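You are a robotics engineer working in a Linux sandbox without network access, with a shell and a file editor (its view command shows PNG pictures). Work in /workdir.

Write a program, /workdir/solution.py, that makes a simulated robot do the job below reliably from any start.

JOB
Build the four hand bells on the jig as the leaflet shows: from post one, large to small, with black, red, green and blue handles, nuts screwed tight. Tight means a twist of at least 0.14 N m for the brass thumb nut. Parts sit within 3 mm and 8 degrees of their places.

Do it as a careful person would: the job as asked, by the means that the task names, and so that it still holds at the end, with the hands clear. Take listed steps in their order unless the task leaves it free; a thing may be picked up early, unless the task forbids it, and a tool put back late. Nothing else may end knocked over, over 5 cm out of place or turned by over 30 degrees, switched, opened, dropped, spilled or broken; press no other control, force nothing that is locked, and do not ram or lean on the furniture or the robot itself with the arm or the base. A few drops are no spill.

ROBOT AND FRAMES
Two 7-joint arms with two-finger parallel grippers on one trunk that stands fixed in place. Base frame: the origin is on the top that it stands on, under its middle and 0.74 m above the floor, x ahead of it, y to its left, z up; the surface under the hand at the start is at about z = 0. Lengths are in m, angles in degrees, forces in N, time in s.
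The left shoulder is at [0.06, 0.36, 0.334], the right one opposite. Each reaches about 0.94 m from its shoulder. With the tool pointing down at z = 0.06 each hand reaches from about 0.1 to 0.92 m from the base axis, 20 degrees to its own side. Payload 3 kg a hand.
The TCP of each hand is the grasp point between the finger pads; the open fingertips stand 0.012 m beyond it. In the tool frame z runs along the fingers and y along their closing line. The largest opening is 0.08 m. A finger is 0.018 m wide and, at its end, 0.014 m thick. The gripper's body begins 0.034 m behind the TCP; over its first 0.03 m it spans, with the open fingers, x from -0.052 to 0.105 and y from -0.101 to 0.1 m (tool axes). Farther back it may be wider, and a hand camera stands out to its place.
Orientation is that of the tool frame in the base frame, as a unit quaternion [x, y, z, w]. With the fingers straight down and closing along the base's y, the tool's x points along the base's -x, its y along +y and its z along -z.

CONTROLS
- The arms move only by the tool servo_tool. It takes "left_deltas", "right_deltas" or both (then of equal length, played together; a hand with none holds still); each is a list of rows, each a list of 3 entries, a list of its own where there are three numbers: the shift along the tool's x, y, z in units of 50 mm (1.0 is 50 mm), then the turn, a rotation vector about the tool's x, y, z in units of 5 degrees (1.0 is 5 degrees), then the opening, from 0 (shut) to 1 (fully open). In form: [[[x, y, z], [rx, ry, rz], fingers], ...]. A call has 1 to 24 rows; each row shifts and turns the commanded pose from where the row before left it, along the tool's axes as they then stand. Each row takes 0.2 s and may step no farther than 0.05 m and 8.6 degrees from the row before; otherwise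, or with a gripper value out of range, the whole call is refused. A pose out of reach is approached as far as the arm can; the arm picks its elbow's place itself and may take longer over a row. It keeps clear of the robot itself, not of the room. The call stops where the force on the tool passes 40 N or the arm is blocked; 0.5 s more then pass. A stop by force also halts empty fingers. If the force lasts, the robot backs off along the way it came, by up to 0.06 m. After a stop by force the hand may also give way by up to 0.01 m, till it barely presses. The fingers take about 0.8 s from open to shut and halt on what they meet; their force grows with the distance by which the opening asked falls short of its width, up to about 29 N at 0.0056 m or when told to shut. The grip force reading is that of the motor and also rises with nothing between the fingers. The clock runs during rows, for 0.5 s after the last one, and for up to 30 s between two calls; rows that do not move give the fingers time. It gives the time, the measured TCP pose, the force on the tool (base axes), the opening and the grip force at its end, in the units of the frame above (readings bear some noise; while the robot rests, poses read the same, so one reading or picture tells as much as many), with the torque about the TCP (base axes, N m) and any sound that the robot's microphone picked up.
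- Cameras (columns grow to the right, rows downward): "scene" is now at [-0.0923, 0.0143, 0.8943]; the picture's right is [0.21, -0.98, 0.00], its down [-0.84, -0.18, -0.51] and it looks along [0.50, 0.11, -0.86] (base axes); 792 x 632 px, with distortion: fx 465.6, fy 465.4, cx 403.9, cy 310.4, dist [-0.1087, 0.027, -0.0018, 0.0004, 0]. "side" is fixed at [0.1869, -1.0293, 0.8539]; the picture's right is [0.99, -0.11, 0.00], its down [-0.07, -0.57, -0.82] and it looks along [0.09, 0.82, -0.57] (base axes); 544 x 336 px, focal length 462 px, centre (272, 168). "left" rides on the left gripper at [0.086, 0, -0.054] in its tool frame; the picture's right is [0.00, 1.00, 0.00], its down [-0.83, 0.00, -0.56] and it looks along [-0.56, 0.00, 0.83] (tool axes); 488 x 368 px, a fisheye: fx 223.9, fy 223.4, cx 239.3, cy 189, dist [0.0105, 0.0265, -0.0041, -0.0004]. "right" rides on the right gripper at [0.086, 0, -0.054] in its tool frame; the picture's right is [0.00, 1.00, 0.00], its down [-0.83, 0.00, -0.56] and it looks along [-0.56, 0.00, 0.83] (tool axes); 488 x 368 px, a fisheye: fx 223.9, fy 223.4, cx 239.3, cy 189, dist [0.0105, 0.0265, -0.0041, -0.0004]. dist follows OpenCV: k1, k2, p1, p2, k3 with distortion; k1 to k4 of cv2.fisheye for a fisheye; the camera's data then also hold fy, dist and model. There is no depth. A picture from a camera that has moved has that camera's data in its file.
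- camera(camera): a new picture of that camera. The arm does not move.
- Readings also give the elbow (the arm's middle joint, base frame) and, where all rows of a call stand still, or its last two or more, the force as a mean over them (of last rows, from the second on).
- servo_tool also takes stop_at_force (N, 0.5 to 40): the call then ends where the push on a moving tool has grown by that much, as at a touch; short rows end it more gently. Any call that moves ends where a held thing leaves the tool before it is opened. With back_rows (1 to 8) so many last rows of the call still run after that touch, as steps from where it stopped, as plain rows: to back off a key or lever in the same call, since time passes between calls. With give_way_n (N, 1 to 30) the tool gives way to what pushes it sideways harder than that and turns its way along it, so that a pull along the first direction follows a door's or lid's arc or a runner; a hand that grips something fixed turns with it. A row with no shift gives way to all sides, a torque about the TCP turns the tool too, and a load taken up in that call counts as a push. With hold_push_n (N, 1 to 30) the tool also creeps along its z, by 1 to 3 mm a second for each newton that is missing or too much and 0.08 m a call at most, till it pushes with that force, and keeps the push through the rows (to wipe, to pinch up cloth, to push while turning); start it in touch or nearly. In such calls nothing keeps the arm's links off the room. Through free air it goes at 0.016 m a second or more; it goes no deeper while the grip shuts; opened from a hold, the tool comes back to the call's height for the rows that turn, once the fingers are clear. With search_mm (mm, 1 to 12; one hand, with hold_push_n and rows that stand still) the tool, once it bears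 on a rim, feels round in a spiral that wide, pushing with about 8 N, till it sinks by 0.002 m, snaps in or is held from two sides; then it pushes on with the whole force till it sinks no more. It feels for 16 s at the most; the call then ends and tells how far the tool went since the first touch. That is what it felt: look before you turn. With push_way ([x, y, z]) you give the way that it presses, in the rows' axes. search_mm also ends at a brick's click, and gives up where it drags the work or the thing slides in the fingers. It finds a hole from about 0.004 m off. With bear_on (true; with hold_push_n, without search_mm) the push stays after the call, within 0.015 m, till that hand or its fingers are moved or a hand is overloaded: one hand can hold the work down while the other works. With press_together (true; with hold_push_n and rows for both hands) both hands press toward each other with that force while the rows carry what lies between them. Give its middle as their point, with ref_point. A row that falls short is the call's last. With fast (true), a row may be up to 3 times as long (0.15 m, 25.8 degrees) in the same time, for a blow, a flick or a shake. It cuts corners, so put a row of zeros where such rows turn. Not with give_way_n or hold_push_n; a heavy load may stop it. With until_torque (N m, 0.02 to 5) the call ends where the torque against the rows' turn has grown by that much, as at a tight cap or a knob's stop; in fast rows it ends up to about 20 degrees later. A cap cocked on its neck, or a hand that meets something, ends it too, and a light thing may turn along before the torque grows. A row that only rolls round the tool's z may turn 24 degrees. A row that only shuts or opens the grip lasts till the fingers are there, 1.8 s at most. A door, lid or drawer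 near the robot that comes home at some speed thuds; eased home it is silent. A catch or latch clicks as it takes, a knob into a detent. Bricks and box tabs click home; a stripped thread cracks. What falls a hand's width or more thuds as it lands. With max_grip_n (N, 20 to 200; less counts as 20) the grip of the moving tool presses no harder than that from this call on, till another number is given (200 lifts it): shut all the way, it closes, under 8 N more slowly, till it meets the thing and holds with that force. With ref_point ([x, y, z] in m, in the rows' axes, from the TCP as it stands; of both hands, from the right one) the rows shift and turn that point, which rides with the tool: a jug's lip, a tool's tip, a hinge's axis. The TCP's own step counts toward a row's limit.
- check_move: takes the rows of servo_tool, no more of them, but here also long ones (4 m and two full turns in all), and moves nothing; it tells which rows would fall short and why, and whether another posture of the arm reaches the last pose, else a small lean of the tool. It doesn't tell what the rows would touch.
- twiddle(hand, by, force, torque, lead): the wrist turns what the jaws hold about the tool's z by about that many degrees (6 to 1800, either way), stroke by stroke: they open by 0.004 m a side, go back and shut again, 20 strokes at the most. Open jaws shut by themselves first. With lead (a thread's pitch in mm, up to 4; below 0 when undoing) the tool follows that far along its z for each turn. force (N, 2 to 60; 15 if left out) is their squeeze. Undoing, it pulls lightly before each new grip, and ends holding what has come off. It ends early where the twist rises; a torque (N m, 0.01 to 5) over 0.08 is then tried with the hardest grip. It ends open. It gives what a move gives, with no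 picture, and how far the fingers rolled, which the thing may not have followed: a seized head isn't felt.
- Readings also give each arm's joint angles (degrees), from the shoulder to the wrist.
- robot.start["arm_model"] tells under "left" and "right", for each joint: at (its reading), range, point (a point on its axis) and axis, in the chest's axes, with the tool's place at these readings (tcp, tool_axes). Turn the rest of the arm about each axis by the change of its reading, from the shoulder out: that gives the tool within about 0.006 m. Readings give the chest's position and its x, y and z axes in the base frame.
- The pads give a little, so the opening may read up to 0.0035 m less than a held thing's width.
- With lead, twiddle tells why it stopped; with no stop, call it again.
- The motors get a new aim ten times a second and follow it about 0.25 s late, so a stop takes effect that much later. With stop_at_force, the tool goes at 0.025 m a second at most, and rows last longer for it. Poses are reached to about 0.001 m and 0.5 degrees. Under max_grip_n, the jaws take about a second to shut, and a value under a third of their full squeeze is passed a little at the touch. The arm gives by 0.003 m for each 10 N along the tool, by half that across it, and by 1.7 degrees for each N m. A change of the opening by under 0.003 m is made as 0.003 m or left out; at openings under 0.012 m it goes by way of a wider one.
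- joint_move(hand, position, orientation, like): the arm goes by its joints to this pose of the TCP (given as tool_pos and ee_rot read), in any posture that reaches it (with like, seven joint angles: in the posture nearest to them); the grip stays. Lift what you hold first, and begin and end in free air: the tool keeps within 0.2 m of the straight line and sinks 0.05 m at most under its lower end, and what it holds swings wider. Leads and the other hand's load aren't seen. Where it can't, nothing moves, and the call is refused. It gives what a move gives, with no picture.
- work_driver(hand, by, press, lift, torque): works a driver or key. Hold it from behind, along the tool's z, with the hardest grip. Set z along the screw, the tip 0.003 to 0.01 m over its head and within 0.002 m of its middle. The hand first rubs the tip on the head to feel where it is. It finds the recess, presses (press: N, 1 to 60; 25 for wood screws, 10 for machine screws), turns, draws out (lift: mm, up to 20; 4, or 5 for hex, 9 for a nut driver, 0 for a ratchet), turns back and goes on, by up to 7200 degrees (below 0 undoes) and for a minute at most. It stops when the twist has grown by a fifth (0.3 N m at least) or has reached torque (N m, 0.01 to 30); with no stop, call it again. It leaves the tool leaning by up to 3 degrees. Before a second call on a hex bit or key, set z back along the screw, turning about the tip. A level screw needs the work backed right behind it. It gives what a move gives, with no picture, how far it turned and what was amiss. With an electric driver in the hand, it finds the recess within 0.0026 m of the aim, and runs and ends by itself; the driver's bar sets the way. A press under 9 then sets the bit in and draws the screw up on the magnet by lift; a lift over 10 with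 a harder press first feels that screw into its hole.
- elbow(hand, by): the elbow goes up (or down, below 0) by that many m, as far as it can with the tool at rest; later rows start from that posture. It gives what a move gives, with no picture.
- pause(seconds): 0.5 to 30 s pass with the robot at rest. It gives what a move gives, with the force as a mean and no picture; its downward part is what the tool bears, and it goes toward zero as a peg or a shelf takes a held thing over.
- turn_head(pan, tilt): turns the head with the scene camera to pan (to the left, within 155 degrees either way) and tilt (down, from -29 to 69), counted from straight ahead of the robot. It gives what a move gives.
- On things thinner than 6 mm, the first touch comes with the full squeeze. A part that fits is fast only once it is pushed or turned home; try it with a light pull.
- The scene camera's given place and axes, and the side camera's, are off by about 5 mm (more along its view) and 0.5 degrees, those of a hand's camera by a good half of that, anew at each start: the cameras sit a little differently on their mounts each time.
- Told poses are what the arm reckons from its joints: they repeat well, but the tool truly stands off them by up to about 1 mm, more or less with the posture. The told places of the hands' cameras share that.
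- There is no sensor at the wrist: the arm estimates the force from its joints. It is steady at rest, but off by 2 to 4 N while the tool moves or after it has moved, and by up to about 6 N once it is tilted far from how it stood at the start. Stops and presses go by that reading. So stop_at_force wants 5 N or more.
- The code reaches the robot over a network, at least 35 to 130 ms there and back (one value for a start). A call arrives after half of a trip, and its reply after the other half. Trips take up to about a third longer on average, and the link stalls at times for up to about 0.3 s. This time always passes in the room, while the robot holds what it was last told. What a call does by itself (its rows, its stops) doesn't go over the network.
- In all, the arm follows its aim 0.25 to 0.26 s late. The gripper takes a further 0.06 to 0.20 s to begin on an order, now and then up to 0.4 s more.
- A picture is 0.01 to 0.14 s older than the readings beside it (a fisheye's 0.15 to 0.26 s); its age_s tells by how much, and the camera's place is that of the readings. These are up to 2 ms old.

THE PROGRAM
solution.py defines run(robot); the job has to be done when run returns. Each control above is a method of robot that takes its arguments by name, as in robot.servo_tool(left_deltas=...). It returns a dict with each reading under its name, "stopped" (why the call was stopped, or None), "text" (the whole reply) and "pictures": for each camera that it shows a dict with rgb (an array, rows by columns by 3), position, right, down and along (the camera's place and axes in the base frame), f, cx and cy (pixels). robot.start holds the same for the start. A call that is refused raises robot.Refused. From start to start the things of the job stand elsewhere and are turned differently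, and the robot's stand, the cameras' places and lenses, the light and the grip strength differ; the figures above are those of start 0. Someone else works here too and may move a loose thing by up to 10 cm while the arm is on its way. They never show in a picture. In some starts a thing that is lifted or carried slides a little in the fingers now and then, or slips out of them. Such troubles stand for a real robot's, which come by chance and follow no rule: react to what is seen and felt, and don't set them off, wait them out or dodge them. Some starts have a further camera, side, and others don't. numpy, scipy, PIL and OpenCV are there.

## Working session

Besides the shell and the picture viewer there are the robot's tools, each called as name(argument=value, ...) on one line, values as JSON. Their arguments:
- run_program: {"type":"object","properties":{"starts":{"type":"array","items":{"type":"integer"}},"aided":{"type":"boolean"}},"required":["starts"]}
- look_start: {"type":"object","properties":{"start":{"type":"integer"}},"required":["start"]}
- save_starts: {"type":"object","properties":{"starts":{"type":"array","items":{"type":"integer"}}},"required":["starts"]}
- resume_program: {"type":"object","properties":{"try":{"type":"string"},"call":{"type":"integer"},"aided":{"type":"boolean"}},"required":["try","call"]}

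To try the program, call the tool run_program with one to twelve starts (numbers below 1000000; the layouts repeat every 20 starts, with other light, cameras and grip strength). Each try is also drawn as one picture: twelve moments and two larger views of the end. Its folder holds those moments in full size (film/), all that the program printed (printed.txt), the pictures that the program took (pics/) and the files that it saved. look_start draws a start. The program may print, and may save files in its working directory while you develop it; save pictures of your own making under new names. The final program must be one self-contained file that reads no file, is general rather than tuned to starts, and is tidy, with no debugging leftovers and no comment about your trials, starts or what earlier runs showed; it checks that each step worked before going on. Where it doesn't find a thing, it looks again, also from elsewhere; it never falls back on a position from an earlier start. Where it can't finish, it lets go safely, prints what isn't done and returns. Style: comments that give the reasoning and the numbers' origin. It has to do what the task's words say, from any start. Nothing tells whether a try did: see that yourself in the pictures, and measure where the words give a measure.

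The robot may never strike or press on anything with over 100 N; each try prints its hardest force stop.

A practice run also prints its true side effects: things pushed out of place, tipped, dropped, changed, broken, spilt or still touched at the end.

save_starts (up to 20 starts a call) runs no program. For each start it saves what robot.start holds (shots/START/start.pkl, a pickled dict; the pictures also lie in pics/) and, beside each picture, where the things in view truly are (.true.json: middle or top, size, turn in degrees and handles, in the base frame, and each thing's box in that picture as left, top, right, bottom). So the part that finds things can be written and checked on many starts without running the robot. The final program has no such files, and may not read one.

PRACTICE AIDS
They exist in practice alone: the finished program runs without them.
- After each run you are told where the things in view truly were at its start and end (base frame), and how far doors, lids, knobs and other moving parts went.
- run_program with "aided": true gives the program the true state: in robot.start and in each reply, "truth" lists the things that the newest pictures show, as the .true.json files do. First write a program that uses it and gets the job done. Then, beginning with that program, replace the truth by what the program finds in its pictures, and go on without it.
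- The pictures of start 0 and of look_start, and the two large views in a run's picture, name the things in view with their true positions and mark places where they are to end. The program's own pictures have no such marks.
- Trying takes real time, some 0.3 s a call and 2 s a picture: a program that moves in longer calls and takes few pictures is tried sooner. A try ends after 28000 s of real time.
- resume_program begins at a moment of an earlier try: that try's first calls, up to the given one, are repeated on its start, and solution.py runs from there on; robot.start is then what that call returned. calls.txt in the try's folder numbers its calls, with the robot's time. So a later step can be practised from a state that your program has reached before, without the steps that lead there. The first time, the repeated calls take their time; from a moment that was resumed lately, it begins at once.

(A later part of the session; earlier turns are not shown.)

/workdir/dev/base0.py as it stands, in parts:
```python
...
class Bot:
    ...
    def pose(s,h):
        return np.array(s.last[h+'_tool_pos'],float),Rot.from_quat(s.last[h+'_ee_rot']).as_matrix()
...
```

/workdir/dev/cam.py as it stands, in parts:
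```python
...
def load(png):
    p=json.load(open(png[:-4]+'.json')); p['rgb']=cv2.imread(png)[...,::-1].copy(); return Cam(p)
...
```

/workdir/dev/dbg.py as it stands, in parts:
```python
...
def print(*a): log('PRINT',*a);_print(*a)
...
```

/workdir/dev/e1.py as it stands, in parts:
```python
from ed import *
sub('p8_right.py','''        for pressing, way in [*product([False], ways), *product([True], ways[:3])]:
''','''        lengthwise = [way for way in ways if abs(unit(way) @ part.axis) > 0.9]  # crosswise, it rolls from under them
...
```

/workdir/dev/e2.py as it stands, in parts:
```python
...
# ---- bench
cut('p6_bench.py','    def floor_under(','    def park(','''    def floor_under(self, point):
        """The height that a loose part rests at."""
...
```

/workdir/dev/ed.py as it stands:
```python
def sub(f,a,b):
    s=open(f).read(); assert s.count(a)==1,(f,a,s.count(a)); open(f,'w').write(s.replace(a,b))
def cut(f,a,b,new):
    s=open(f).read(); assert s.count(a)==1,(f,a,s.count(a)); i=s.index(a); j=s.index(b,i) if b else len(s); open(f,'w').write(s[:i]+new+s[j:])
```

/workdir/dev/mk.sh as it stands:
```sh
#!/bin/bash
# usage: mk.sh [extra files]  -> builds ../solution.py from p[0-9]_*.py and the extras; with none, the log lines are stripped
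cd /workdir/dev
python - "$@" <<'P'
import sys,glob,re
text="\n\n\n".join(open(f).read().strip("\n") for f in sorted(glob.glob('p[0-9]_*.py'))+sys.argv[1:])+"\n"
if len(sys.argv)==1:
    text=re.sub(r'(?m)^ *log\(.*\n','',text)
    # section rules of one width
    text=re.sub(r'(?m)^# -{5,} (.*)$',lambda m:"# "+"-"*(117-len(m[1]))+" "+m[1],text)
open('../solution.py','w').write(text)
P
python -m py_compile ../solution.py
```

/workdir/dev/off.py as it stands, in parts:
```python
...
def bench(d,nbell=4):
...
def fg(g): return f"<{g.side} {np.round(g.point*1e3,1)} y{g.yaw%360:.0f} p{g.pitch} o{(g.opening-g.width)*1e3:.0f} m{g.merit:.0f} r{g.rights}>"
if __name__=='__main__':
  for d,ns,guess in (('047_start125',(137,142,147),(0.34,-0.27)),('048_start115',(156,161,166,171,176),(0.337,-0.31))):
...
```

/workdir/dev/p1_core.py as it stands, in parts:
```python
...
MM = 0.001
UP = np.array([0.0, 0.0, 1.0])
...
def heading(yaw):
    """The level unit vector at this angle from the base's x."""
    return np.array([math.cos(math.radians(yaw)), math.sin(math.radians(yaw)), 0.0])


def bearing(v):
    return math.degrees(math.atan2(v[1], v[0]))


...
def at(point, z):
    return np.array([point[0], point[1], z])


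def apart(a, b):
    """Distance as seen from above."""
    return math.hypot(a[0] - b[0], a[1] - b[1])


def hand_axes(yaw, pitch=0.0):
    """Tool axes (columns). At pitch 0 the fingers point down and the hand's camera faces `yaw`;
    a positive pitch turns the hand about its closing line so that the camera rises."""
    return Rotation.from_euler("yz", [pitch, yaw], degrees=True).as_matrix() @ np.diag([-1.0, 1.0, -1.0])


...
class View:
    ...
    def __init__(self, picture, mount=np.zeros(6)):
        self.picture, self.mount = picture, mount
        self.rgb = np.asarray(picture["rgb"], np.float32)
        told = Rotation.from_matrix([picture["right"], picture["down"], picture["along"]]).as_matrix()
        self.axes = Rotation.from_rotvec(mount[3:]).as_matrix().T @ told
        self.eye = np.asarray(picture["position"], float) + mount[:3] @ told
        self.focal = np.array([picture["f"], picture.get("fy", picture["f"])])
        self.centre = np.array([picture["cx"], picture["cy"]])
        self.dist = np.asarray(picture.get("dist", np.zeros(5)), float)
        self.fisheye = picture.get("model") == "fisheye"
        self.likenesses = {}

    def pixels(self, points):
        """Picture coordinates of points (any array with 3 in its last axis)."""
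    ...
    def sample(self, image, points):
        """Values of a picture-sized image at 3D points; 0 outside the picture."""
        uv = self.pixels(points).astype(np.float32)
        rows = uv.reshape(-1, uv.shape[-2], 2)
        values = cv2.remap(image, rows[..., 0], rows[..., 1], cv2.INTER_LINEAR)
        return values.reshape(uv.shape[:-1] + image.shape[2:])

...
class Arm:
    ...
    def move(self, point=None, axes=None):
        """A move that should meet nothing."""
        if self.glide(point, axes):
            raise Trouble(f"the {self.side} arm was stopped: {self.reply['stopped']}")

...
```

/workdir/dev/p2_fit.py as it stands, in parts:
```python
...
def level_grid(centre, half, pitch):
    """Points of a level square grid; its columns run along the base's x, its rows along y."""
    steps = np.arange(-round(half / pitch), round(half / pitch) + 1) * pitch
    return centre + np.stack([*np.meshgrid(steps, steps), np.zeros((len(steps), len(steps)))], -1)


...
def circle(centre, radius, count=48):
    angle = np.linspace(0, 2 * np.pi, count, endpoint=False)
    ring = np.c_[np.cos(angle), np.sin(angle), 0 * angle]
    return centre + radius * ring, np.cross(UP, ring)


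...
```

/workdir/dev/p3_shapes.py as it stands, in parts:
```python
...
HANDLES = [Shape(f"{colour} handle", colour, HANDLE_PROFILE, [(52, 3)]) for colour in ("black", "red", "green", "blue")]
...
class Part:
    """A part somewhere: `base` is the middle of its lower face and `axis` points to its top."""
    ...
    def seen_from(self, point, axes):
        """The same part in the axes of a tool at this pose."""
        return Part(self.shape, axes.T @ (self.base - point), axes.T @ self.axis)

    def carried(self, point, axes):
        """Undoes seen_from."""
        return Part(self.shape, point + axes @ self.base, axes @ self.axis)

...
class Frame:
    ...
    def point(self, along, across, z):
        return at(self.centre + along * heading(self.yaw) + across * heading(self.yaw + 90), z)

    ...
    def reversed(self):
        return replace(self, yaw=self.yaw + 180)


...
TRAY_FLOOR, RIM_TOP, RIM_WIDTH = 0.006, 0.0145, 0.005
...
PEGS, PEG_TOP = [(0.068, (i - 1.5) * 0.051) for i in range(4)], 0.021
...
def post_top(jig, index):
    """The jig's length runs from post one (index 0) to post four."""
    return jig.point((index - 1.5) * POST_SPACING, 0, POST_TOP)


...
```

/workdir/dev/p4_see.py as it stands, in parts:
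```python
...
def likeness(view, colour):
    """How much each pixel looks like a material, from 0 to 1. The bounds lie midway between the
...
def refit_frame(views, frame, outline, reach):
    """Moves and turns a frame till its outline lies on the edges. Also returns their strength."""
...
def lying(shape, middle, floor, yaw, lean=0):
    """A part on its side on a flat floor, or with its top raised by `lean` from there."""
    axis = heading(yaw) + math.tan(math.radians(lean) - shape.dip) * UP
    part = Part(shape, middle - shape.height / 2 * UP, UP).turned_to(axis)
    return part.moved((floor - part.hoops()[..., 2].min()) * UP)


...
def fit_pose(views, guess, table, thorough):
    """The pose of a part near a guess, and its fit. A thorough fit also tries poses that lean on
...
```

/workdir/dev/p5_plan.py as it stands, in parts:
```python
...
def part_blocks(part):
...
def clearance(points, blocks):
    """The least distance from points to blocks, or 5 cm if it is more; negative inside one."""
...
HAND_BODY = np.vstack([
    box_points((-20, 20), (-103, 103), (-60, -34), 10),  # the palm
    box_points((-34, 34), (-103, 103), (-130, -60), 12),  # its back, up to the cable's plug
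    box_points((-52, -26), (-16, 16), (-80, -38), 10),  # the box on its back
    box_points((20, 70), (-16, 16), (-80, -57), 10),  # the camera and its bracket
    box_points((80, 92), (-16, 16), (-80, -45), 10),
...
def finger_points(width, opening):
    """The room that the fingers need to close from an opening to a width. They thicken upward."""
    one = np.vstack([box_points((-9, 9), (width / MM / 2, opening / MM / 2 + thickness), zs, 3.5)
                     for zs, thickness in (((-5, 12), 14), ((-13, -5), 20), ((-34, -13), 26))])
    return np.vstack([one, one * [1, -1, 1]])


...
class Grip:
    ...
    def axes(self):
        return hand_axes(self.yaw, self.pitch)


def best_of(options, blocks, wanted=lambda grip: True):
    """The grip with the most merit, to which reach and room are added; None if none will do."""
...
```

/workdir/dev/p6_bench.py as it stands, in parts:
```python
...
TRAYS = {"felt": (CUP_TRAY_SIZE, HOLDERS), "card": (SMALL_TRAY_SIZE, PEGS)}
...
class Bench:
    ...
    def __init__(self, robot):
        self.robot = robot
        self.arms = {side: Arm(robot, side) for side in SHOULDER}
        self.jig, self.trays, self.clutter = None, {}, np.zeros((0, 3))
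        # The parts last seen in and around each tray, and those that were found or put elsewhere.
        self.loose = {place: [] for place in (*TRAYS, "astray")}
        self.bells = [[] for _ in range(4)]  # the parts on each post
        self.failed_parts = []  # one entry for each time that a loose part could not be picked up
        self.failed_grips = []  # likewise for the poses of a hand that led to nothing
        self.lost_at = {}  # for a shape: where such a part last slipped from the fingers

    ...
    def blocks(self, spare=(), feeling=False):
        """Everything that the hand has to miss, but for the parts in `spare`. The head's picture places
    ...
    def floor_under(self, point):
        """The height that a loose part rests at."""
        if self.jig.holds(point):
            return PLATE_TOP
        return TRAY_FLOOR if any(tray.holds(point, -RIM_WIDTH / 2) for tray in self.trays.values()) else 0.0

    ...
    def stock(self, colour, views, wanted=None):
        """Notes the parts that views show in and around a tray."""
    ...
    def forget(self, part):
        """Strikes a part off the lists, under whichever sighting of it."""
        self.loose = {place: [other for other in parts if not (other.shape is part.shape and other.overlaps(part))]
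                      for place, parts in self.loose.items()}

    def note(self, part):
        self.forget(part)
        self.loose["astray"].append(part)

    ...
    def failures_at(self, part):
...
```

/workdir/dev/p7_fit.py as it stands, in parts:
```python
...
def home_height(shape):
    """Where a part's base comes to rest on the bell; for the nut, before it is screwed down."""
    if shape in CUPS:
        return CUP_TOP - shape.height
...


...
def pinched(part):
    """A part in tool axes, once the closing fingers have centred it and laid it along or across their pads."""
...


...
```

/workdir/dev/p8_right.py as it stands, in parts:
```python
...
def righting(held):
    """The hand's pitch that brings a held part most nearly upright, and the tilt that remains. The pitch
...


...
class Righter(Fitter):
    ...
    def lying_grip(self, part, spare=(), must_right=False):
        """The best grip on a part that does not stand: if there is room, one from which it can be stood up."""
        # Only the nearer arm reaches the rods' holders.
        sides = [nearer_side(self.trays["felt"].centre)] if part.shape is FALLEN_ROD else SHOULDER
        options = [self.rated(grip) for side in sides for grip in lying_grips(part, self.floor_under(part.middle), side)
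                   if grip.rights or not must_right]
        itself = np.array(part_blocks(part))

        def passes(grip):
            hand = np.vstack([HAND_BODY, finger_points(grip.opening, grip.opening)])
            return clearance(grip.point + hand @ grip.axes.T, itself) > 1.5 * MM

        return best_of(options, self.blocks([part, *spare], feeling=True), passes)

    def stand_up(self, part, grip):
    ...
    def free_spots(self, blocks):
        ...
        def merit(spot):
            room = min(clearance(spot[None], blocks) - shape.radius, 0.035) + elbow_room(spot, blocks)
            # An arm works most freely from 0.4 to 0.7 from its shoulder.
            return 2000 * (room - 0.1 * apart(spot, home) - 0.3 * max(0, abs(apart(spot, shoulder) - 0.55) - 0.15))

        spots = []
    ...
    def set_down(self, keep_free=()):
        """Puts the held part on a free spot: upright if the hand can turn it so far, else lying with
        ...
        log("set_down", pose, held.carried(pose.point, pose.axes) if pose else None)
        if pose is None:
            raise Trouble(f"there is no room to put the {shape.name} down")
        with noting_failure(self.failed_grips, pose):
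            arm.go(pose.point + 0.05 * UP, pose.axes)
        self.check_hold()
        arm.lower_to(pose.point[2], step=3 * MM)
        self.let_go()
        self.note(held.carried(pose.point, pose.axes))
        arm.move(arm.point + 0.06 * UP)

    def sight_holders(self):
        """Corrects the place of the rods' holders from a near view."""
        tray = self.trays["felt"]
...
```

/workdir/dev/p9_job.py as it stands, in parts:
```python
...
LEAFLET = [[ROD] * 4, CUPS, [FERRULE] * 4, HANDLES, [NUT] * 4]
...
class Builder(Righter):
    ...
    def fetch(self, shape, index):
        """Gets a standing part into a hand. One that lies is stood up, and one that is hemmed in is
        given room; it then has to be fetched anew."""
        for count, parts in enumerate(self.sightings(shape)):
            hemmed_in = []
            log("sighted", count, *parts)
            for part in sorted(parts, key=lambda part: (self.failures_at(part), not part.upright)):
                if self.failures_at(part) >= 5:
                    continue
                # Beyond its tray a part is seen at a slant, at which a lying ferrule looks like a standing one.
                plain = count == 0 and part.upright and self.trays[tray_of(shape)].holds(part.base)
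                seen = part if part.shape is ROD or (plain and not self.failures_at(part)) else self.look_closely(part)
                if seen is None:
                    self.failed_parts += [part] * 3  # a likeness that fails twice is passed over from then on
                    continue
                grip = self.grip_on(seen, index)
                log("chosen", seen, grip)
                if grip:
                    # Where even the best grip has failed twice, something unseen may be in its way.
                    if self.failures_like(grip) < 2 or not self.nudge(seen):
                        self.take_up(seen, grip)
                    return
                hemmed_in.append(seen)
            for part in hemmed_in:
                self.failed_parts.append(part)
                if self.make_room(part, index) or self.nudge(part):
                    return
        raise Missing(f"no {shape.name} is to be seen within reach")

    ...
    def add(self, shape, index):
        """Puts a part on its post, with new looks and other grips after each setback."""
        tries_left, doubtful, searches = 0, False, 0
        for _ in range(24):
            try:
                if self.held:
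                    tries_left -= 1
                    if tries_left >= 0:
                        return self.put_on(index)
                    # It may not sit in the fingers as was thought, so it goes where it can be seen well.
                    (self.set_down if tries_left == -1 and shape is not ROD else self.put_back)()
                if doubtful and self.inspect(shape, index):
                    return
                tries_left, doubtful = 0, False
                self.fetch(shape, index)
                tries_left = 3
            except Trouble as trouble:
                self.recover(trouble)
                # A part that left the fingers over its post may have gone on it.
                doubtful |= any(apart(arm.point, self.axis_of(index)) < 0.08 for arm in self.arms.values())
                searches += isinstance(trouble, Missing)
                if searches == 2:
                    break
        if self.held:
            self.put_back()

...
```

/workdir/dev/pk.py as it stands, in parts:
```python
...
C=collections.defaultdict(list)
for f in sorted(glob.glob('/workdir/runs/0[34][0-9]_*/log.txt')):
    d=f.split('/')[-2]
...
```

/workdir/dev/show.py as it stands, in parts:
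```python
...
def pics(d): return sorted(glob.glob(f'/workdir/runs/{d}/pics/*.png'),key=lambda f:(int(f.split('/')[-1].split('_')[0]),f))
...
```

```bash
cd /workdir/dev; python - <<'P'
from ed import *
sub('p8_right.py','''        itself = np.array(part_blocks(part))

        def passes(grip):
            hand = np.vstack([HAND_BODY, finger_points(grip.opening, grip.opening)])
            return clearance(grip.point + hand @ grip.axes.T, itself) > 1.5 * MM

        return best_of(options, self.blocks([part, *spare], feeling=True), passes)
''','''        itself, blocks = np.array(part_blocks(part)), self.blocks([part, *spare], feeling=True)

        def passes(grip):
            hand = np.vstack([HAND_BODY, finger_points(grip.opening, grip.opening)])
            fingers = grip.point + finger_points(grip.width, grip.opening) @ grip.axes.T
            # Where the fingers' room is less than their error, the part is better laid in the open first.
            return (clearance(grip.point + hand @ grip.axes.T, itself) > 1.5 * MM
                    and (not grip.rights or clearance(fingers, blocks) > 2 * MM))

        return best_of(options, blocks, passes)
''')
sub('p8_right.py','''            return 2000 * (room - 0.1 * apart(spot, home) - 0.3 * max(0, abs(apart(spot, shoulder) - 0.55) - 0.15))
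''','''            awkward = max(0, abs(apart(spot, shoulder) - 0.55) - 0.15)
            # If the part has to be laid down again, the last place was no good.
            tried = sum(old.shape is shape and apart(spot, old.middle) < 0.03 for old in self.laid)
            return 2000 * (room - 0.1 * apart(spot, home) - 0.3 * awkward) - 60 * tried
''')
sub('p8_right.py','''        self.note(held.carried(pose.point, pose.axes))
        arm.move(arm.point + 0.06 * UP)
''','''        self.note(held.carried(pose.point, pose.axes))
        if pose.pitch not in upright:
            self.laid.append(held.carried(pose.point, pose.axes))
        arm.move(arm.point + 0.06 * UP)
''')
sub('p6_bench.py','''        self.lost_at = {}''','''        self.laid = []  # the parts that were put down on their side, as they lay
        self.lost_at = {}''')
sub('p9_job.py','if self.failures_at(part) >= 5:','if self.failures_at(part) >= 8:')
sub('p9_job.py','self.failed_parts += [part] * 3','self.failed_parts += [part] * 4')
sub('p9_job.py','for _ in range(24):','for _ in range(30):')
P
grep -n "def set_down" -A42 p8_right.py; ./mk.sh; head -12 lib.py; python off.py 2>&1 | cut -c1-190
```

```text
141:    def set_down(self, keep_free=()):
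142-        """Puts the held part on a free spot: upright if the hand can turn it so far, else lying with
143-        its top away from the arm, which is how it is stood up most easily."""
144-        grip, held, shape = self.grip, self.held, self.held.shape
145-        arm, blocks = self.arms[grip.side], np.vstack([self.blocks(), *keep_free])
146-        tilts = {pitch: held.carried(np.zeros(3), hand_axes(0, pitch)).tilt for pitch in range(-50, 66, 5)}
147-        upright = [pitch for pitch in tilts if tilts[pitch] <= safe_tilt(shape) and shape is not FALLEN_ROD]
148-        at_rest = 90 + math.degrees(shape.dip)
149-        flat = min(range(-45, 46, 5), key=lambda pitch: abs(tilts[pitch] - at_rest) + 0.1 * abs(pitch))
150-        options = []
151-        for (spot, merit), yaw, pitch in product(self.free_spots(blocks), range(0, 360, 20), [flat, *upright]):
152-            part = held.carried(np.zeros(3), hand_axes(yaw, pitch))
153-            off_line = abs(wrap(bearing(part.axis) - bearing(spot - SHOULDER[grip.side])))
154-            lift = max(-part.hoops()[..., 2].min(), finger_drop(pitch) + 0.5 * MM) + 0.5 * MM
155-            options.append(replace(grip, point=spot + lift * UP - at(part.middle, 0), yaw=yaw, pitch=pitch,
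156-                                   opening=grip.width + PLAY,
157-                                   merit=merit + (300 - 3 * part.tilt if pitch in upright else -off_line)))
158-
159-        def leads_on(pose):
160-            part = held.carried(pose.point, pose.axes)
161-            return (clearance(part.hoops().reshape(-1, 3), blocks) > 3 * MM
162-                    and (pose.pitch in upright or self.lying_grip(part, must_right=True)))
163-
164-        pose = best_of(map(self.rated, options), blocks, leads_on)
165-        log("set_down", pose, held.carried(pose.point, pose.axes) if pose else None)
166-        if pose is None:
167-            raise Trouble(f"there is no room to put the {shape.name} down")
168-        with noting_failure(self.failed_grips, pose):
169-            arm.go(pose.point + 0.05 * UP, pose.axes)
170-        self.check_hold()
171-        arm.lower_to(pose.point[2], step=3 * MM)
172-        self.let_go()
173-        self.note(held.carried(pose.point, pose.axes))
174-        if pose.pitch not in upright:
175-            self.laid.append(held.carried(pose.point, pose.axes))
176-        arm.move(arm.point + 0.06 * UP)
177-
178-    def sight_holders(self):
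179-        """Corrects the place of the rods' holders from a near view."""
180-        tray = self.trays["felt"]
181-        middle = tray.point(HOLDERS[0][0], 0, HOLDER_TOP)
182-        for view in self.views_of(middle, 0.18, [(bearing(middle - SHOULDER[nearer_side(middle)]), 0)]):
183-            self.trays["felt"] = refit_frame([view], tray, holders_outline, 4.5 * MM)[0]
import glob,json,sys,numpy as np,cv2
np.set_printoptions(precision=2,suppress=True,linewidth=170)
import os
for f in sorted(glob.glob('/workdir/dev/p[0-9]_*.py')): exec(compile(open(f).read(),f,'exec'))
from sheet import sheet
def log(*a): pass
def pic(png):
    p=json.load(open(png[:-4]+'.json')); p['rgb']=cv2.imread(png)[...,::-1].copy(); return p
def survey(d):
    s=json.load(open(d+'/survey.json'));P={}
    for f in sorted(glob.glob(d+'/pics/*.png'))[4:]:
        p=pic(f)
047_start125 137 [ 344.  -267.    10.4] 172 90 0.54 <left [ 344.  -267.    13.5] y262 p0 o16 m73 rFalse> clutter 42 body z 48 fingers 13.5 1.5 body 33.0 (array([ 65.18,  50.77,   0.51,  90.7
047_start125 142 [ 344.  -267.    10.4] 172 90 0.53 <left [ 350.9 -268.    13.5] y172 p0 o7 m52 rFalse> clutter 46 body z 47 fingers 0.5 1.5 body 26.5 (array([  64.09,   51.35,    1.2 ,   89
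047_start125 147 [ 344.  -267.    10.4] 172 90 0.54 <left [ 346.4 -266.7   13.5] y292 p0 o19 m21 rFalse> clutter 41 body z 48 fingers 4.8 1.5 body 26.5 (array([64.75, 50.88,  0.78, 90.58, -0
048_start115 156 [ 336.  -310.    16.3] 150 90 0.52 <left [ 336.  -310.    19.5] y240 p0 o16 m71 rFalse> clutter 50 body z 53 fingers 4.8 7.5 body 32.5 (array([ 68.39,  56.07,  -0.99,  79.33
048_start115 161 [ 336.5 -310.5   16.3] 148 90 0.51 <left [ 338.8 -311.2   19.5] y268 p0 o19 m23 rFalse> clutter 48 body z 54 fingers 10.0 7.5 body 32.5 (array([ 69.28,  56.5 ,  -2.36,  78.5
048_start115 166 [ 337.  -311.    16.3] 148 90 0.52 <left [ 341.4 -312.9   19.5] y298 p0 o11 m19 rFalse> clutter 49 body z 54 fingers 4.2 7.5 body 32.5 (array([68.97, 56.99, -2.17, 77.58,  2
048_start115 171 [ 339.5 -312.5   16.3] 148 90 0.51 <left [ 341.8 -313.2   19.5] y268 p0 o19 m-37 rFalse> clutter 45 body z 54 fingers 9.7 7.5 body 32.5 (array([ 65.54,  57.06,   2.27,  77.4
048_start115 176 [ 340.  -309.5   16.4] 162 90 0.52 <left [ 342.7 -307.6   19.5] y237 p0 o14 m-60 rFalse> clutter 44 body z 54 fingers 1.2 7.5 body 32.5 (array([ 67.53,  56.13,  -0.61,  79.2
```

```bash
cd /workdir/dev; cat > off2.py <<'P'
from off import *
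import time
d='047_start111'
b=bench(d);b.arms['left'].parked=True
for i in range(4): b.bells[i]=[Part(s[i],at(post_top(b.jig,i),home_height(s[i])),UP) for s in LEAFLET[:4-(i==3)]]
b.stock('card',[b.V(119),b.V(120)],HANDLES[3]);print([(p.shape.name,np.round(p.middle*1e3)) for p in b.loose['card']])
for a in b.arms.values():
    a.go=a.move=a.lower_to=a.set_fingers=lambda *x,**k:True
b.check_hold=lambda:None
sh=HANDLES[3]
for n in (121,126,141,181):
    b.laid=[]
    v=[b.V(n+k) for k in range(3)]
    guess=lying(sh,at(v[0].eye,0),TRAY_FLOOR,0)
    part,fit=fit_pose(v,guess,b,True)
    print(n,'seen',np.round(part.middle*1e3,1),round(bearing(part.axis)),round(fit,2))
    b.loose['card']=[p for p in b.loose['card'] if p.shape is not sh];b.loose['astray']=[]
    for k in range(3):
        t=time.time();g=b.lying_grip(part)
        print('   grip',fg(g))
        if g.rights: break
        b.grip,b.held=g,pinched(part.seen_from(g.point,g.axes));b.forget(part);b.set_down()
        part=b.laid[-1];print('   laid',np.round(part.middle*1e3,1),round(bearing(part.axis)),round(time.time()-t,1),'s')
        ok=[b.lying_grip(lying(sh,part.middle+dx*MM*heading(bearing(part.axis)+90),b.floor_under(part.middle),bearing(part.axis)+dy),b.loose['astray'],must_right=True) is not None for dx,dy in ((3,0),(-3,0),(0,5),(0,-5),(6,3),(-6,-3))]
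        print('   still righting after a roll',ok)
        part=lying(sh,part.middle,b.floor_under(part.middle),bearing(part.axis));b.note(part)
P
python off2.py
```

```text
[('blue handle', array([ 366., -104.,   16.])), ('nut', array([259., -96.,  19.])), ('nut', array([260., -44.,  19.])), ('nut', array([ 259., -200.,   19.])), ('nut', array([ 201., -224.,   10.]))]
121 seen [ 365.8 -103.8   15.7] 52 0.67
   grip <right [375.9 -91.   22. ] y232 p-22 o12 m268 rTrue>
126 seen [ 366.2 -103.7   15.7] 52 0.68
   grip <right [376.3 -90.9  22. ] y232 p-22 o12 m268 rTrue>
141 seen [ 366.3 -102.6   15.7] 54 0.67
   grip <right [375.9 -89.4  22. ] y234 p-22 o12 m260 rTrue>
181 seen [342.7 -79.9  15.7] 50 0.68
   grip <right [353.2 -67.4  22. ] y230 p-22 o12 m280 rTrue>
```

```bash
cd /workdir/dev; cat > off3.py <<'P'
exec(open('off2.py').read().split('for n in (121')[0])
for n in (121,141,181):
    b.laid=[]
    v=[b.V(n+k) for k in range(3)]
    part,fit=fit_pose(v,lying(sh,at(v[0].eye,0),TRAY_FLOOR,0),b,True)
    b.loose['card']=[p for p in b.loose['card'] if p.shape is not sh];b.loose['astray']=[]
    g=b.lying_grip(part);print(n,'grip',fg(g),'part tilt',part.tilt)
    for droop in (0,0.3,0.6):
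        held=pinched(part.seen_from(g.point,g.axes))
    tilts={p:round(held.carried(np.zeros(3),hand_axes(0,p)).tilt,1) for p in range(45,70,5)};print(tilts,righting(held))
    b.grip,b.held=g,held;b.forget(part);b.set_down()
    p=b.loose['astray'][-1];print('   ->',np.round(p.middle*1e3,1),round(p.tilt,1))
P
python off3.py; sed -n 745,768p /workdir/runs/047_start111/calls.txt | tr '\n' ';'; echo; sed -n 783,795p /workdir/runs/047_start111/calls.txt | tr '\n' ';';echo; sed -n 809,826p /workdir/runs/047_start111/calls.txt | tr '\n' ';'; echo; sed -n 842,859p /workdir/runs/047_start111/calls.txt | tr '\n' ';'
```

```text
[('blue handle', array([ 366., -104.,   16.])), ('nut', array([259., -96.,  19.])), ('nut', array([260., -44.,  19.])), ('nut', array([ 259., -200.,   19.])), ('nut', array([ 201., -224.,   10.]))]
121 grip <right [375.9 -91.   22. ] y232 p-22 o12 m268 rTrue> part tilt 87.75
{45: 20.7, 50: 15.8, 55: 10.8, 60: 5.7, 65: 0.7} (np.float64(60.0), 5.749999999999933)
   -> [ 370.  -107.5   32.6] 0.7
141 grip <right [375.9 -89.4  22. ] y234 p-22 o12 m260 rTrue> part tilt 87.75
{45: 20.7, 50: 15.8, 55: 10.8, 60: 5.7, 65: 0.7} (np.float64(60.0), 5.749999999999933)
   -> [ 370.  -107.5   32.6] 0.7
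181 grip <right [353.2 -67.4  22. ] y230 p-22 o12 m280 rTrue> part tilt 87.75
{45: 20.7, 50: 15.8, 55: 10.8, 60: 5.7, 65: 0.7} (np.float64(60.0), 5.749999999999933)
   -> [ 370.  -107.5   32.6] 0.7
745 1226.9 s camera;746 1232.5 s servo_tool;747 1233.8 s joint_move;748 1235.2 s servo_tool;749 1235.7 s camera;750 1237.2 s servo_tool;751 1240.1 s joint_move;752 1241.5 s servo_tool;753 1241.9 s camera;754 1243.5 s servo_tool;755 1248.2 s joint_move;756 1249.6 s servo_tool;757 1250.0 s camera;758 1253.1 s servo_tool;759 1260.1 s joint_move;760 1261.7 s servo_tool;761 1263.0 s servo_tool;762 1263.8 s servo_tool;763 1267.4 s servo_tool;764 1269.2 s servo_tool;765 1274.7 s joint_move;766 1276.1 s servo_tool;767 1276.6 s camera;768 1277.6 s servo_tool;
783 1302.9 s camera;784 1305.1 s servo_tool;785 1312.1 s joint_move;786 1313.7 s servo_tool;787 1314.8 s servo_tool;788 1315.6 s servo_tool;789 1319.1 s servo_tool;790 1320.9 s servo_tool;791 1326.4 s joint_move;792 1327.9 s servo_tool;793 1328.3 s camera;794 1329.5 s servo_tool;795 1330.8 s joint_move;
809 1355.0 s camera;810 1357.1 s servo_tool;811 1362.1 s joint_move;812 1363.8 s servo_tool;813 1364.8 s servo_tool;814 1365.5 s servo_tool;815 1369.1 s servo_tool;816 1372.5 s servo_tool;817 1375.2 s servo_tool;818 1378.2 s joint_move;819 1380.0 s servo_tool;820 1383.8 s servo_tool;821 1384.7 s servo_tool;822 1385.7 s servo_tool;823 1387.3 s servo_tool;824 1390.7 s joint_move;825 1391.7 s servo_tool;826 1392.2 s camera;
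842 1419.8 s camera;843 1422.4 s servo_tool;844 1423.9 s joint_move;845 1425.4 s servo_tool;846 1426.4 s servo_tool;847 1427.2 s servo_tool;848 1430.8 s servo_tool;849 1433.9 s servo_tool;850 1436.7 s servo_tool;851 1439.4 s joint_move;852 1441.2 s servo_tool;853 1445.0 s servo_tool;854 1446.1 s servo_tool;855 1447.1 s servo_tool;856 1448.7 s servo_tool;857 1451.0 s joint_move;858 1451.9 s servo_tool;859 1452.4 s camera;
```

```bash
cd /workdir/dev; grep -n "log(" p8_right.py p9_job.py | cut -c1-150; python - <<'P'
import glob,re,collections
ok=collections.Counter();bad=[]
for f in sorted(glob.glob('/workdir/runs/0[2-4][0-9]_*/log.txt')):
    if int(f.split('/')[-2][:3])<29: continue
    last=None
    for l in open(f):
        if m:=re.search(r' gap .*ax.*<. .* p(-?\d+)',l): ok[int(m[1])]+=1
        if '<' in l and '>' in l: last=l.strip()
        if 'met something' in l: bad.append((f.split('/')[-2],last[:150]))
print(sorted(ok.items()))
for x in bad: print(x)
P
cat > off4.py <<'P'
exec(open('off2.py').read().split('for n in (121')[0])
v=[b.V(121+k) for k in range(3)]
part,fit=fit_pose(v,lying(sh,at(v[0].eye,0),TRAY_FLOOR,0),b,True)
b.loose['card']=[p for p in b.loose['card'] if p.shape is not sh]
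g=b.lying_grip(part);bl=b.blocks([part],True)
F=g.point+finger_points(g.width,g.opening)@g.axes.T;B=g.point+HAND_BODY@g.axes.T
print(fg(g),'fingers',clearance(F,bl),'body',clearance(B,bl),B[:,2].min())
vv=v[0];im=cv2.resize(bgr(vv.rgb),None,fx=2.5,fy=2.5,interpolation=cv2.INTER_CUBIC)
for pts,c in ((F[F[:,2]<0.024],(0,0,255)),(B[B[:,2]<0.045],(0,255,0)),(np.array([b.trays['card'].point(*p,PEG_TOP) for p in PEGS]),(255,0,255))):
    for u in vv.pixels(pts): cv2.circle(im,tuple((u*2.5).round().astype(int)),2,c,-1)
cv2.imwrite('a.png',im[:650,150:1050])
P
python off4.py
```

```text
p8_right.py:165:        log("set_down", pose, held.carried(pose.point, pose.axes) if pose else None)
p8_right.py:201:        log("shank", pose, base - expected, yaw)
p8_right.py:204:        log("pose", pose)
p8_right.py:240:        log("nudge", part, way, pressing, start)
p8_right.py:250:        log("nudged", arm.reached - start.point, arm.reading("ft_force"))
p8_right.py:274:                log("make_room", other, grip)
p9_job.py:36:        log("hover", grip)
p9_job.py:48:            log("twiddle", index, self.turned[index], arm.reached, arm.reading("torque"), arm.reading("finger_gap"))
p9_job.py:74:            log("sighted", count, *parts)
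p9_job.py:85:                log("chosen", seen, grip)
[(-30, 13), (-22, 49), (-20, 4), (-12, 5), (0, 41), (12, 2), (25, 1), (35, 13), (40, 2), (45, 10)]
('035_start25', 'c808 p123 chosen nut@(357.4,-268.3,10.4)ax174/90 <l (349.7,-267.5,16.0) y354 p-22 o7 m199>')
('035_start25', 'c964 p144 chosen nut@(289.4,-48.5,16.4)ax118/90 <r (286.2,-42.6,22.5) y118 p35 o8 m91>')
('037_start29', 'c351 p58 hover <r (323.6,-37.0,19.5) y75 p0 o12 m117>')
('042_start40', 'c1661 p263 chosen nut@(269.5,-258.4,10.4)ax2/90 <l (282.0,-258.0,13.5) y272 p0 o16 m73>')
('042_start40', 'c1717 p271 chosen nut@(269.5,-258.0,10.4)ax0/90 <l (282.0,-258.0,13.5) y270 p0 o16 m13>')
('042_start40', 'c1773 p279 chosen nut@(269.5,-258.1,10.4)ax1/90 <l (282.0,-258.0,13.5) y271 p0 o16 m-167>')
('042_start40', 'c1829 p287 chosen nut@(269.5,-258.0,10.4)ax-0/90 <l (282.0,-258.0,13.5) y270 p0 o16 m-467>')
('042_start40', 'c1885 p295 chosen nut@(269.0,-258.0,10.4)ax0/90 <l (281.5,-258.0,13.5) y270 p0 o16 m-887>')
[('blue handle', array([ 366., -104.,   16.])), ('nut', array([259., -96.,  19.])), ('nut', array([260., -44.,  19.])), ('nut', array([ 259., -200.,   19.])), ('nut', array([ 201., -224.,   10.]))]
<right [375.9 -91.   22. ] y232 p-22 o12 m268 rTrue> fingers 0.016179596364169685 body 0.010295004560881133 0.02925713245678618
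```

View /workdir/dev/a.png

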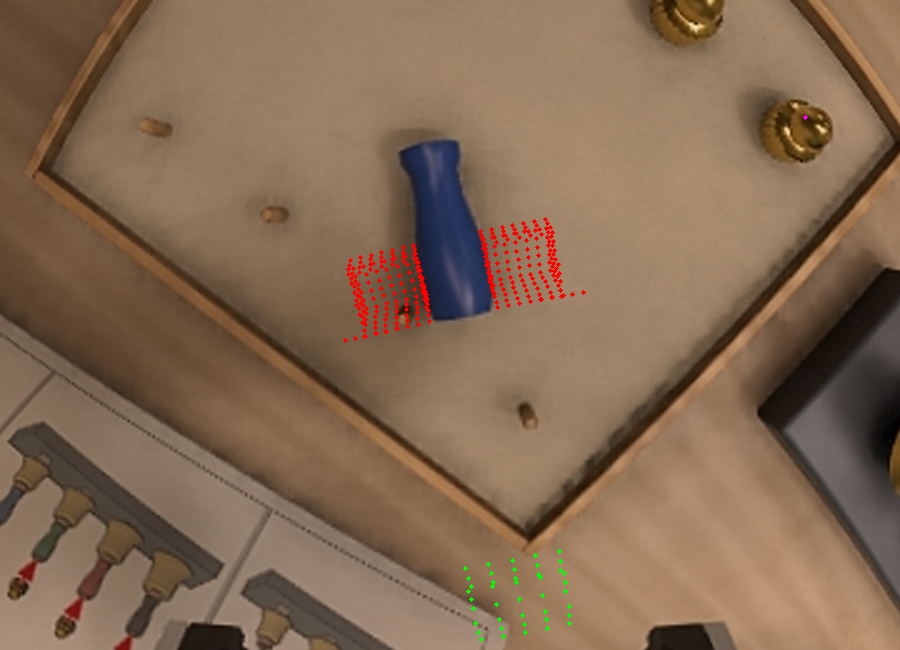

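```bash
cd /workdir/dev; cat > trayend.py <<'P'
from off import *
from multiprocessing import Pool
import pickle
def one(d):
    try: b=bench(d)
    except Exception as e: return d,repr(e)
    P=[p for p in pics(d) if not p.split('/')[-1].startswith('000_')]
    eyes=[np.array(json.load(open(p[:-3]+'json'))['position']) for p in P]
    out={}
    for colour,(size,fit) in TRAYS.items():
        tray=b.trays[colour];rows=[]
        for n in range(2,len(P)):
            e,f=eyes[n-1],eyes[n]
            if e[2]>0.255 and abs(e[2]-f[2])<0.004 and abs(apart(e,f)-0.08)<0.006 and apart((e+f)/2,tray.centre)<0.015:
                views=[b.V(n),b.V(n+1)]
                t=refit_frame(views,tray,tray_outline,9*MM)[0]
                def sh(frame):
                    spots=np.array([circle(frame.point(*place,TRAY_FLOOR+4*MM),1.5*MM,8)[0] for place in fit])
                    return np.mean([v.sample(likeness(v,colour),spots) for v in views],(0,2))
                rows.append((n,sh(t),sh(t.reversed())))
        out[colour]=rows
    return d,out
if __name__=='__main__':
    D=[p.split('/')[-1] for p in sorted(glob.glob('/workdir/runs/0[34][0-9]_*')) if len(glob.glob(p+'/pics/*.png'))>100 and os.path.exists(p+'/pics/000_scene.png')]
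    cv2.setNumThreads(1)
    with Pool(os.cpu_count()) as pool: R=pool.map(one,D,1)
    pickle.dump(R,open('trayend.pkl','wb'))
P
nproc; time timeout 560 python trayend.py; cat > te2.py <<'P'
import pickle,numpy as np
np.set_printoptions(precision=2,suppress=True,linewidth=170)
R=pickle.load(open('trayend.pkl','rb'))
rules={'median':np.median,'mean':np.mean,'max':np.max,'sq':lambda x:np.mean(x**2)}
for colour in ('card','felt'):
  M={k:[] for k in rules}
  for d,o in R:
    if isinstance(o,str): print(d,o);continue
    rows=o[colour]
    if not rows: continue
    s=np.sign(sum(b.mean()-a.mean() for n,a,b in rows))
    for n,a,b in rows:
        if s<0:a,b=b,a
        for k,f in rules.items(): M[k].append(f(b)-f(a))
        if min(f(b)-f(a) for f in rules.values())<0.05: print(colour,d,n,a,b)
  for k,m in M.items(): print(colour,k,len(m),'wrong',sum(np.array(m)<=0),np.sort(m)[:6])
P
python te2.py | tail -40
```

```text
2
card 048_start110 8 [0.   0.92 1.   0.  ] [1. 1. 0. 1.]
card 048_start110 52 [0.   0.87 0.97 0.  ] [1. 1. 0. 1.]
card 048_start110 62 [0.   0.85 1.   0.  ] [1. 1. 0. 1.]
card 048_start110 67 [0.   0.79 0.99 0.  ] [1. 1. 0. 1.]
card 048_start110 70 [0.   0.78 0.97 1.  ] [1. 1. 0. 1.]
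card 048_start110 78 [0.   0.8  0.9  0.99] [1. 1. 0. 1.]
card 048_start110 83 [0.   0.89 0.95 0.99] [1. 1. 0. 1.]
card 048_start110 91 [0.   0.85 0.95 0.99] [1. 1. 0. 1.]
card 048_start110 98 [0.36 0.85 0.98 1.  ] [1. 1. 0. 1.]
card 048_start110 106 [0.4  0.86 0.95 0.99] [1. 1. 0. 1.]
card 048_start110 112 [0.42 0.89 0.96 1.  ] [1. 1. 1. 1.]
card 048_start110 117 [0.33 0.86 0.93 0.98] [1. 1. 1. 1.]
card 048_start110 122 [0.39 0.84 0.91 0.99] [1. 1. 1. 1.]
card 048_start110 128 [0.41 0.83 0.97 0.98] [1. 1. 1. 1.]
card 048_start110 133 [0.31 0.83 0.98 0.99] [1. 1. 1. 1.]
card 048_start110 140 [0.37 0.86 0.97 0.97] [1. 1. 1. 1.]
card 048_start110 145 [0.38 0.72 0.94 1.  ] [1. 1. 1. 1.]
card 048_start110 152 [0.32 0.79 0.93 0.99] [1. 1. 1. 1.]
card 048_start110 184 [0.42 0.87 0.96 0.98] [1. 1. 1. 1.]
card 048_start115 52 [0.19 0.33 0.2  0.98] [1. 0. 1. 1.]
card 048_start115 57 [0.14 0.13 0.16 0.98] [1. 0. 1. 1.]
card 048_start115 70 [0.22 0.24 0.12 0.95] [1. 0. 1. 1.]
card 048_start115 84 [0.2  0.23 0.2  0.97] [1. 0. 1. 1.]
card 048_start115 107 [0.26 0.74 0.87 0.97] [1. 0. 1. 1.]
card 048_start115 113 [0.32 0.78 0.85 0.96] [1.   0.99 0.99 1.  ]
card 048_start115 118 [0.23 0.77 0.81 0.97] [1. 1. 1. 1.]
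card 048_start115 149 [0.27 0.69 0.89 0.96] [1. 1. 1. 1.]
card 048_start115 154 [0.35 0.73 0.87 0.96] [1. 1. 1. 1.]
card 048_start115 159 [0.3  0.84 0.87 0.95] [1. 1. 1. 1.]
card 048_start115 169 [0.29 0.71 0.89 0.96] [1. 1. 1. 1.]
card 048_start115 184 [0.27 0.63 0.93 0.95] [1. 1. 1. 1.]
card median 520 wrong 42 [-0.43 -0.43 -0.42 -0.42 -0.4  -0.4 ]
card mean 520 wrong 10 [-0.48 -0.47 -0.47 -0.47 -0.46 -0.44]
card max 520 wrong 26 [-0.64 -0.64 -0.61 -0.6  -0.59 -0.54]
card sq 520 wrong 8 [-0.5  -0.49 -0.47 -0.47 -0.47 -0.46]
felt 042_start40 35 [1. 1. 1. 1.] [0.94 0.   0.   0.  ]
felt median 246 wrong 1 [-1.   0.5  0.5  0.5  0.5  0.5]
felt mean 246 wrong 1 [-0.77  0.5   0.5   0.5   0.5   0.5 ]
felt max 246 wrong 1 [-0.06  1.    1.    1.    1.    1.  ]
felt sq 246 wrong 1 [-0.78  0.5   0.5   0.5   0.5   0.5 ]
real	2m11.758s
user	4m7.504s
sys	0m7.439s
```

```bash
cd /workdir/dev; python - <<'P'
from ed import *
sub('trayend.py','''                    spots=np.array([circle(frame.point(*place,TRAY_FLOOR+4*MM),1.5*MM,8)[0] for place in fit])
                    return np.mean([v.sample(likeness(v,colour),spots) for v in views],(0,2))
''','''                    spots=np.array([level_grid(frame.point(*place,TRAY_FLOOR+4*MM),5*MM,1*MM).reshape(-1,3) for place in fit])
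                    return np.mean([v.sample(v.tint,spots).std(1).sum(1) for v in views],0)
''')
P
timeout 560 python trayend.py; cat > te2.py <<'P'
import pickle,numpy as np
np.set_printoptions(precision=3,suppress=True,linewidth=170)
R=pickle.load(open('trayend.pkl','rb'))
rules={'min':np.min,'prod':lambda x:np.exp(np.mean(np.log(x+1e-3)))}
for colour in ('card','felt'):
  M={k:[] for k in rules};c=0
  for d,o in R:
    if isinstance(o,str): print(d,o);continue
    rows=o[colour]
    if not rows: continue
    s=np.sign(sum(np.sign(a.min()-b.min()) for n,a,b in rows))
    for n,a,b in rows:
        if s<0:a,b=b,a
        for k,f in rules.items(): M[k].append(f(a)/f(b))
        if a.min()/b.min()<2 and c<14: c+=1;print(colour,d,n,a,b)
  for k,m in M.items(): print(colour,k,len(m),'wrong',sum(np.array(m)<=1),np.sort(m)[:10],np.median(m))
P
python te2.py
```

```text
card 037_start31 6 [0.242 0.256 0.225 0.327] [0.416 0.356 0.217 0.379]
card 037_start31 8 [0.264 0.298 0.31  0.395] [0.403 0.441 0.382 0.466]
card 037_start31 52 [0.291 0.308 0.298 0.384] [0.432 0.431 0.38  0.456]
card 038_start39 60 [0.373 0.189 0.25  0.295] [0.274 0.352 0.424 0.095]
card 047_start111 6 [0.28  0.261 0.273 0.391] [0.453 0.438 0.233 0.45 ]
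card 047_start111 8 [0.327 0.319 0.305 0.431] [0.434 0.463 0.372 0.539]
card 047_start111 52 [0.297 0.321 0.302 0.409] [0.444 0.479 0.379 0.494]
card 047_start111 60 [0.312 0.318 0.354 0.411] [0.426 0.467 0.382 0.501]
card 047_start111 71 [0.312 0.305 0.342 0.409] [0.379 0.483 0.377 0.515]
card 047_start111 79 [0.307 0.312 0.333 0.413] [0.427 0.461 0.38  0.535]
card 047_start111 84 [0.335 0.324 0.346 0.41 ] [0.424 0.476 0.378 0.507]
card 047_start111 92 [0.32  0.294 0.338 0.405] [0.454 0.479 0.378 0.493]
card 047_start111 97 [0.278 0.296 0.362 0.41 ] [0.455 0.491 0.376 0.506]
card 047_start111 102 [0.285 0.242 0.372 0.418] [0.452 0.502 0.385 0.527]
card min 520 wrong 12 [0.629 0.665 0.693 0.739 0.765 0.779 0.782 0.807 0.809 0.818] 16.27303
card prod 520 wrong 23 [0.696 0.72  0.733 0.737 0.744 0.751 0.751 0.758 0.765 0.782] 5.6657095
felt 042_start40 35 [0.075 0.043 0.048 0.044] [0.416 0.623 0.09  0.027]
felt min 246 wrong 0 [1.555 2.988 3.046 3.056 3.061 3.131 3.511 3.623 3.636 3.645] 7.913538
felt prod 246 wrong 1 [0.322 1.056 1.061 1.092 1.124 1.13  1.137 1.138 1.149 1.156] 2.5390148
```

```bash
cd /workdir/dev; python - <<'P'
from ed import *
sub('trayend.py','''v.sample(v.tint,spots).std(1).sum(1) for''','''v.sample(v.tint,spots).std(1).sum(1)*(1-v.sample(likeness(v,'brass'),spots).mean(1)) for''')
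P
timeout 560 python trayend.py; python te2.py; grep -n "def find_tray" -A18 p4_see.py
```

```text
card min 520 wrong 0 [ 5.444  5.63   7.001  7.794  9.308  9.509  9.831 10.349 10.717 10.756] 21.729355
card prod 520 wrong 0 [1.552 1.752 2.016 2.078 2.099 2.148 2.211 2.229 2.372 2.409] 12.635029
felt 042_start40 35 [0.075 0.043 0.048 0.044] [0.416 0.623 0.09  0.027]
felt min 246 wrong 0 [1.555 2.973 2.987 3.035 3.061 3.068 3.373 3.594 3.619 3.626] 7.8763485
felt prod 246 wrong 1 [0.322 1.418 1.47  1.487 1.516 1.543 1.585 1.609 1.631 1.651] 3.2339034
84:def find_tray(views, colour, size, fittings, around):
85-    """A tray near a place, with its length toward the end that has the fittings, and the strength
86-    of its edges."""
87-    roughs = [rough for view in views if (rough := find_frame(view, colour, size, TRAY_FLOOR, around, 0.15))]
88-    if not roughs:
89-        return None, 0.0
90-    # The trays are nearly square, so only the edges tell their length from their width.
91-    tray, strength = max((refit_frame(views, replace(rough, yaw=rough.yaw + turn), tray_outline, 9 * MM)
92-                          for rough in roughs for turn in (0, 90)), key=score_of)
93-
94-    def floor_showing(frame):
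95-        spots = np.array([circle(frame.point(*place, TRAY_FLOOR + 4 * MM), 1.5 * MM, 8)[0] for place in fittings])
96-        return np.median(np.mean([view.sample(likeness(view, colour), spots) for view in views], (0, 2)))
97-
98-    return min(tray, tray.reversed(), key=floor_showing), strength
99-
100-
101-def find_clutter(view, fixtures):
102-    """Cells of the table (middle and height) that are covered by something large. One picture tells
```

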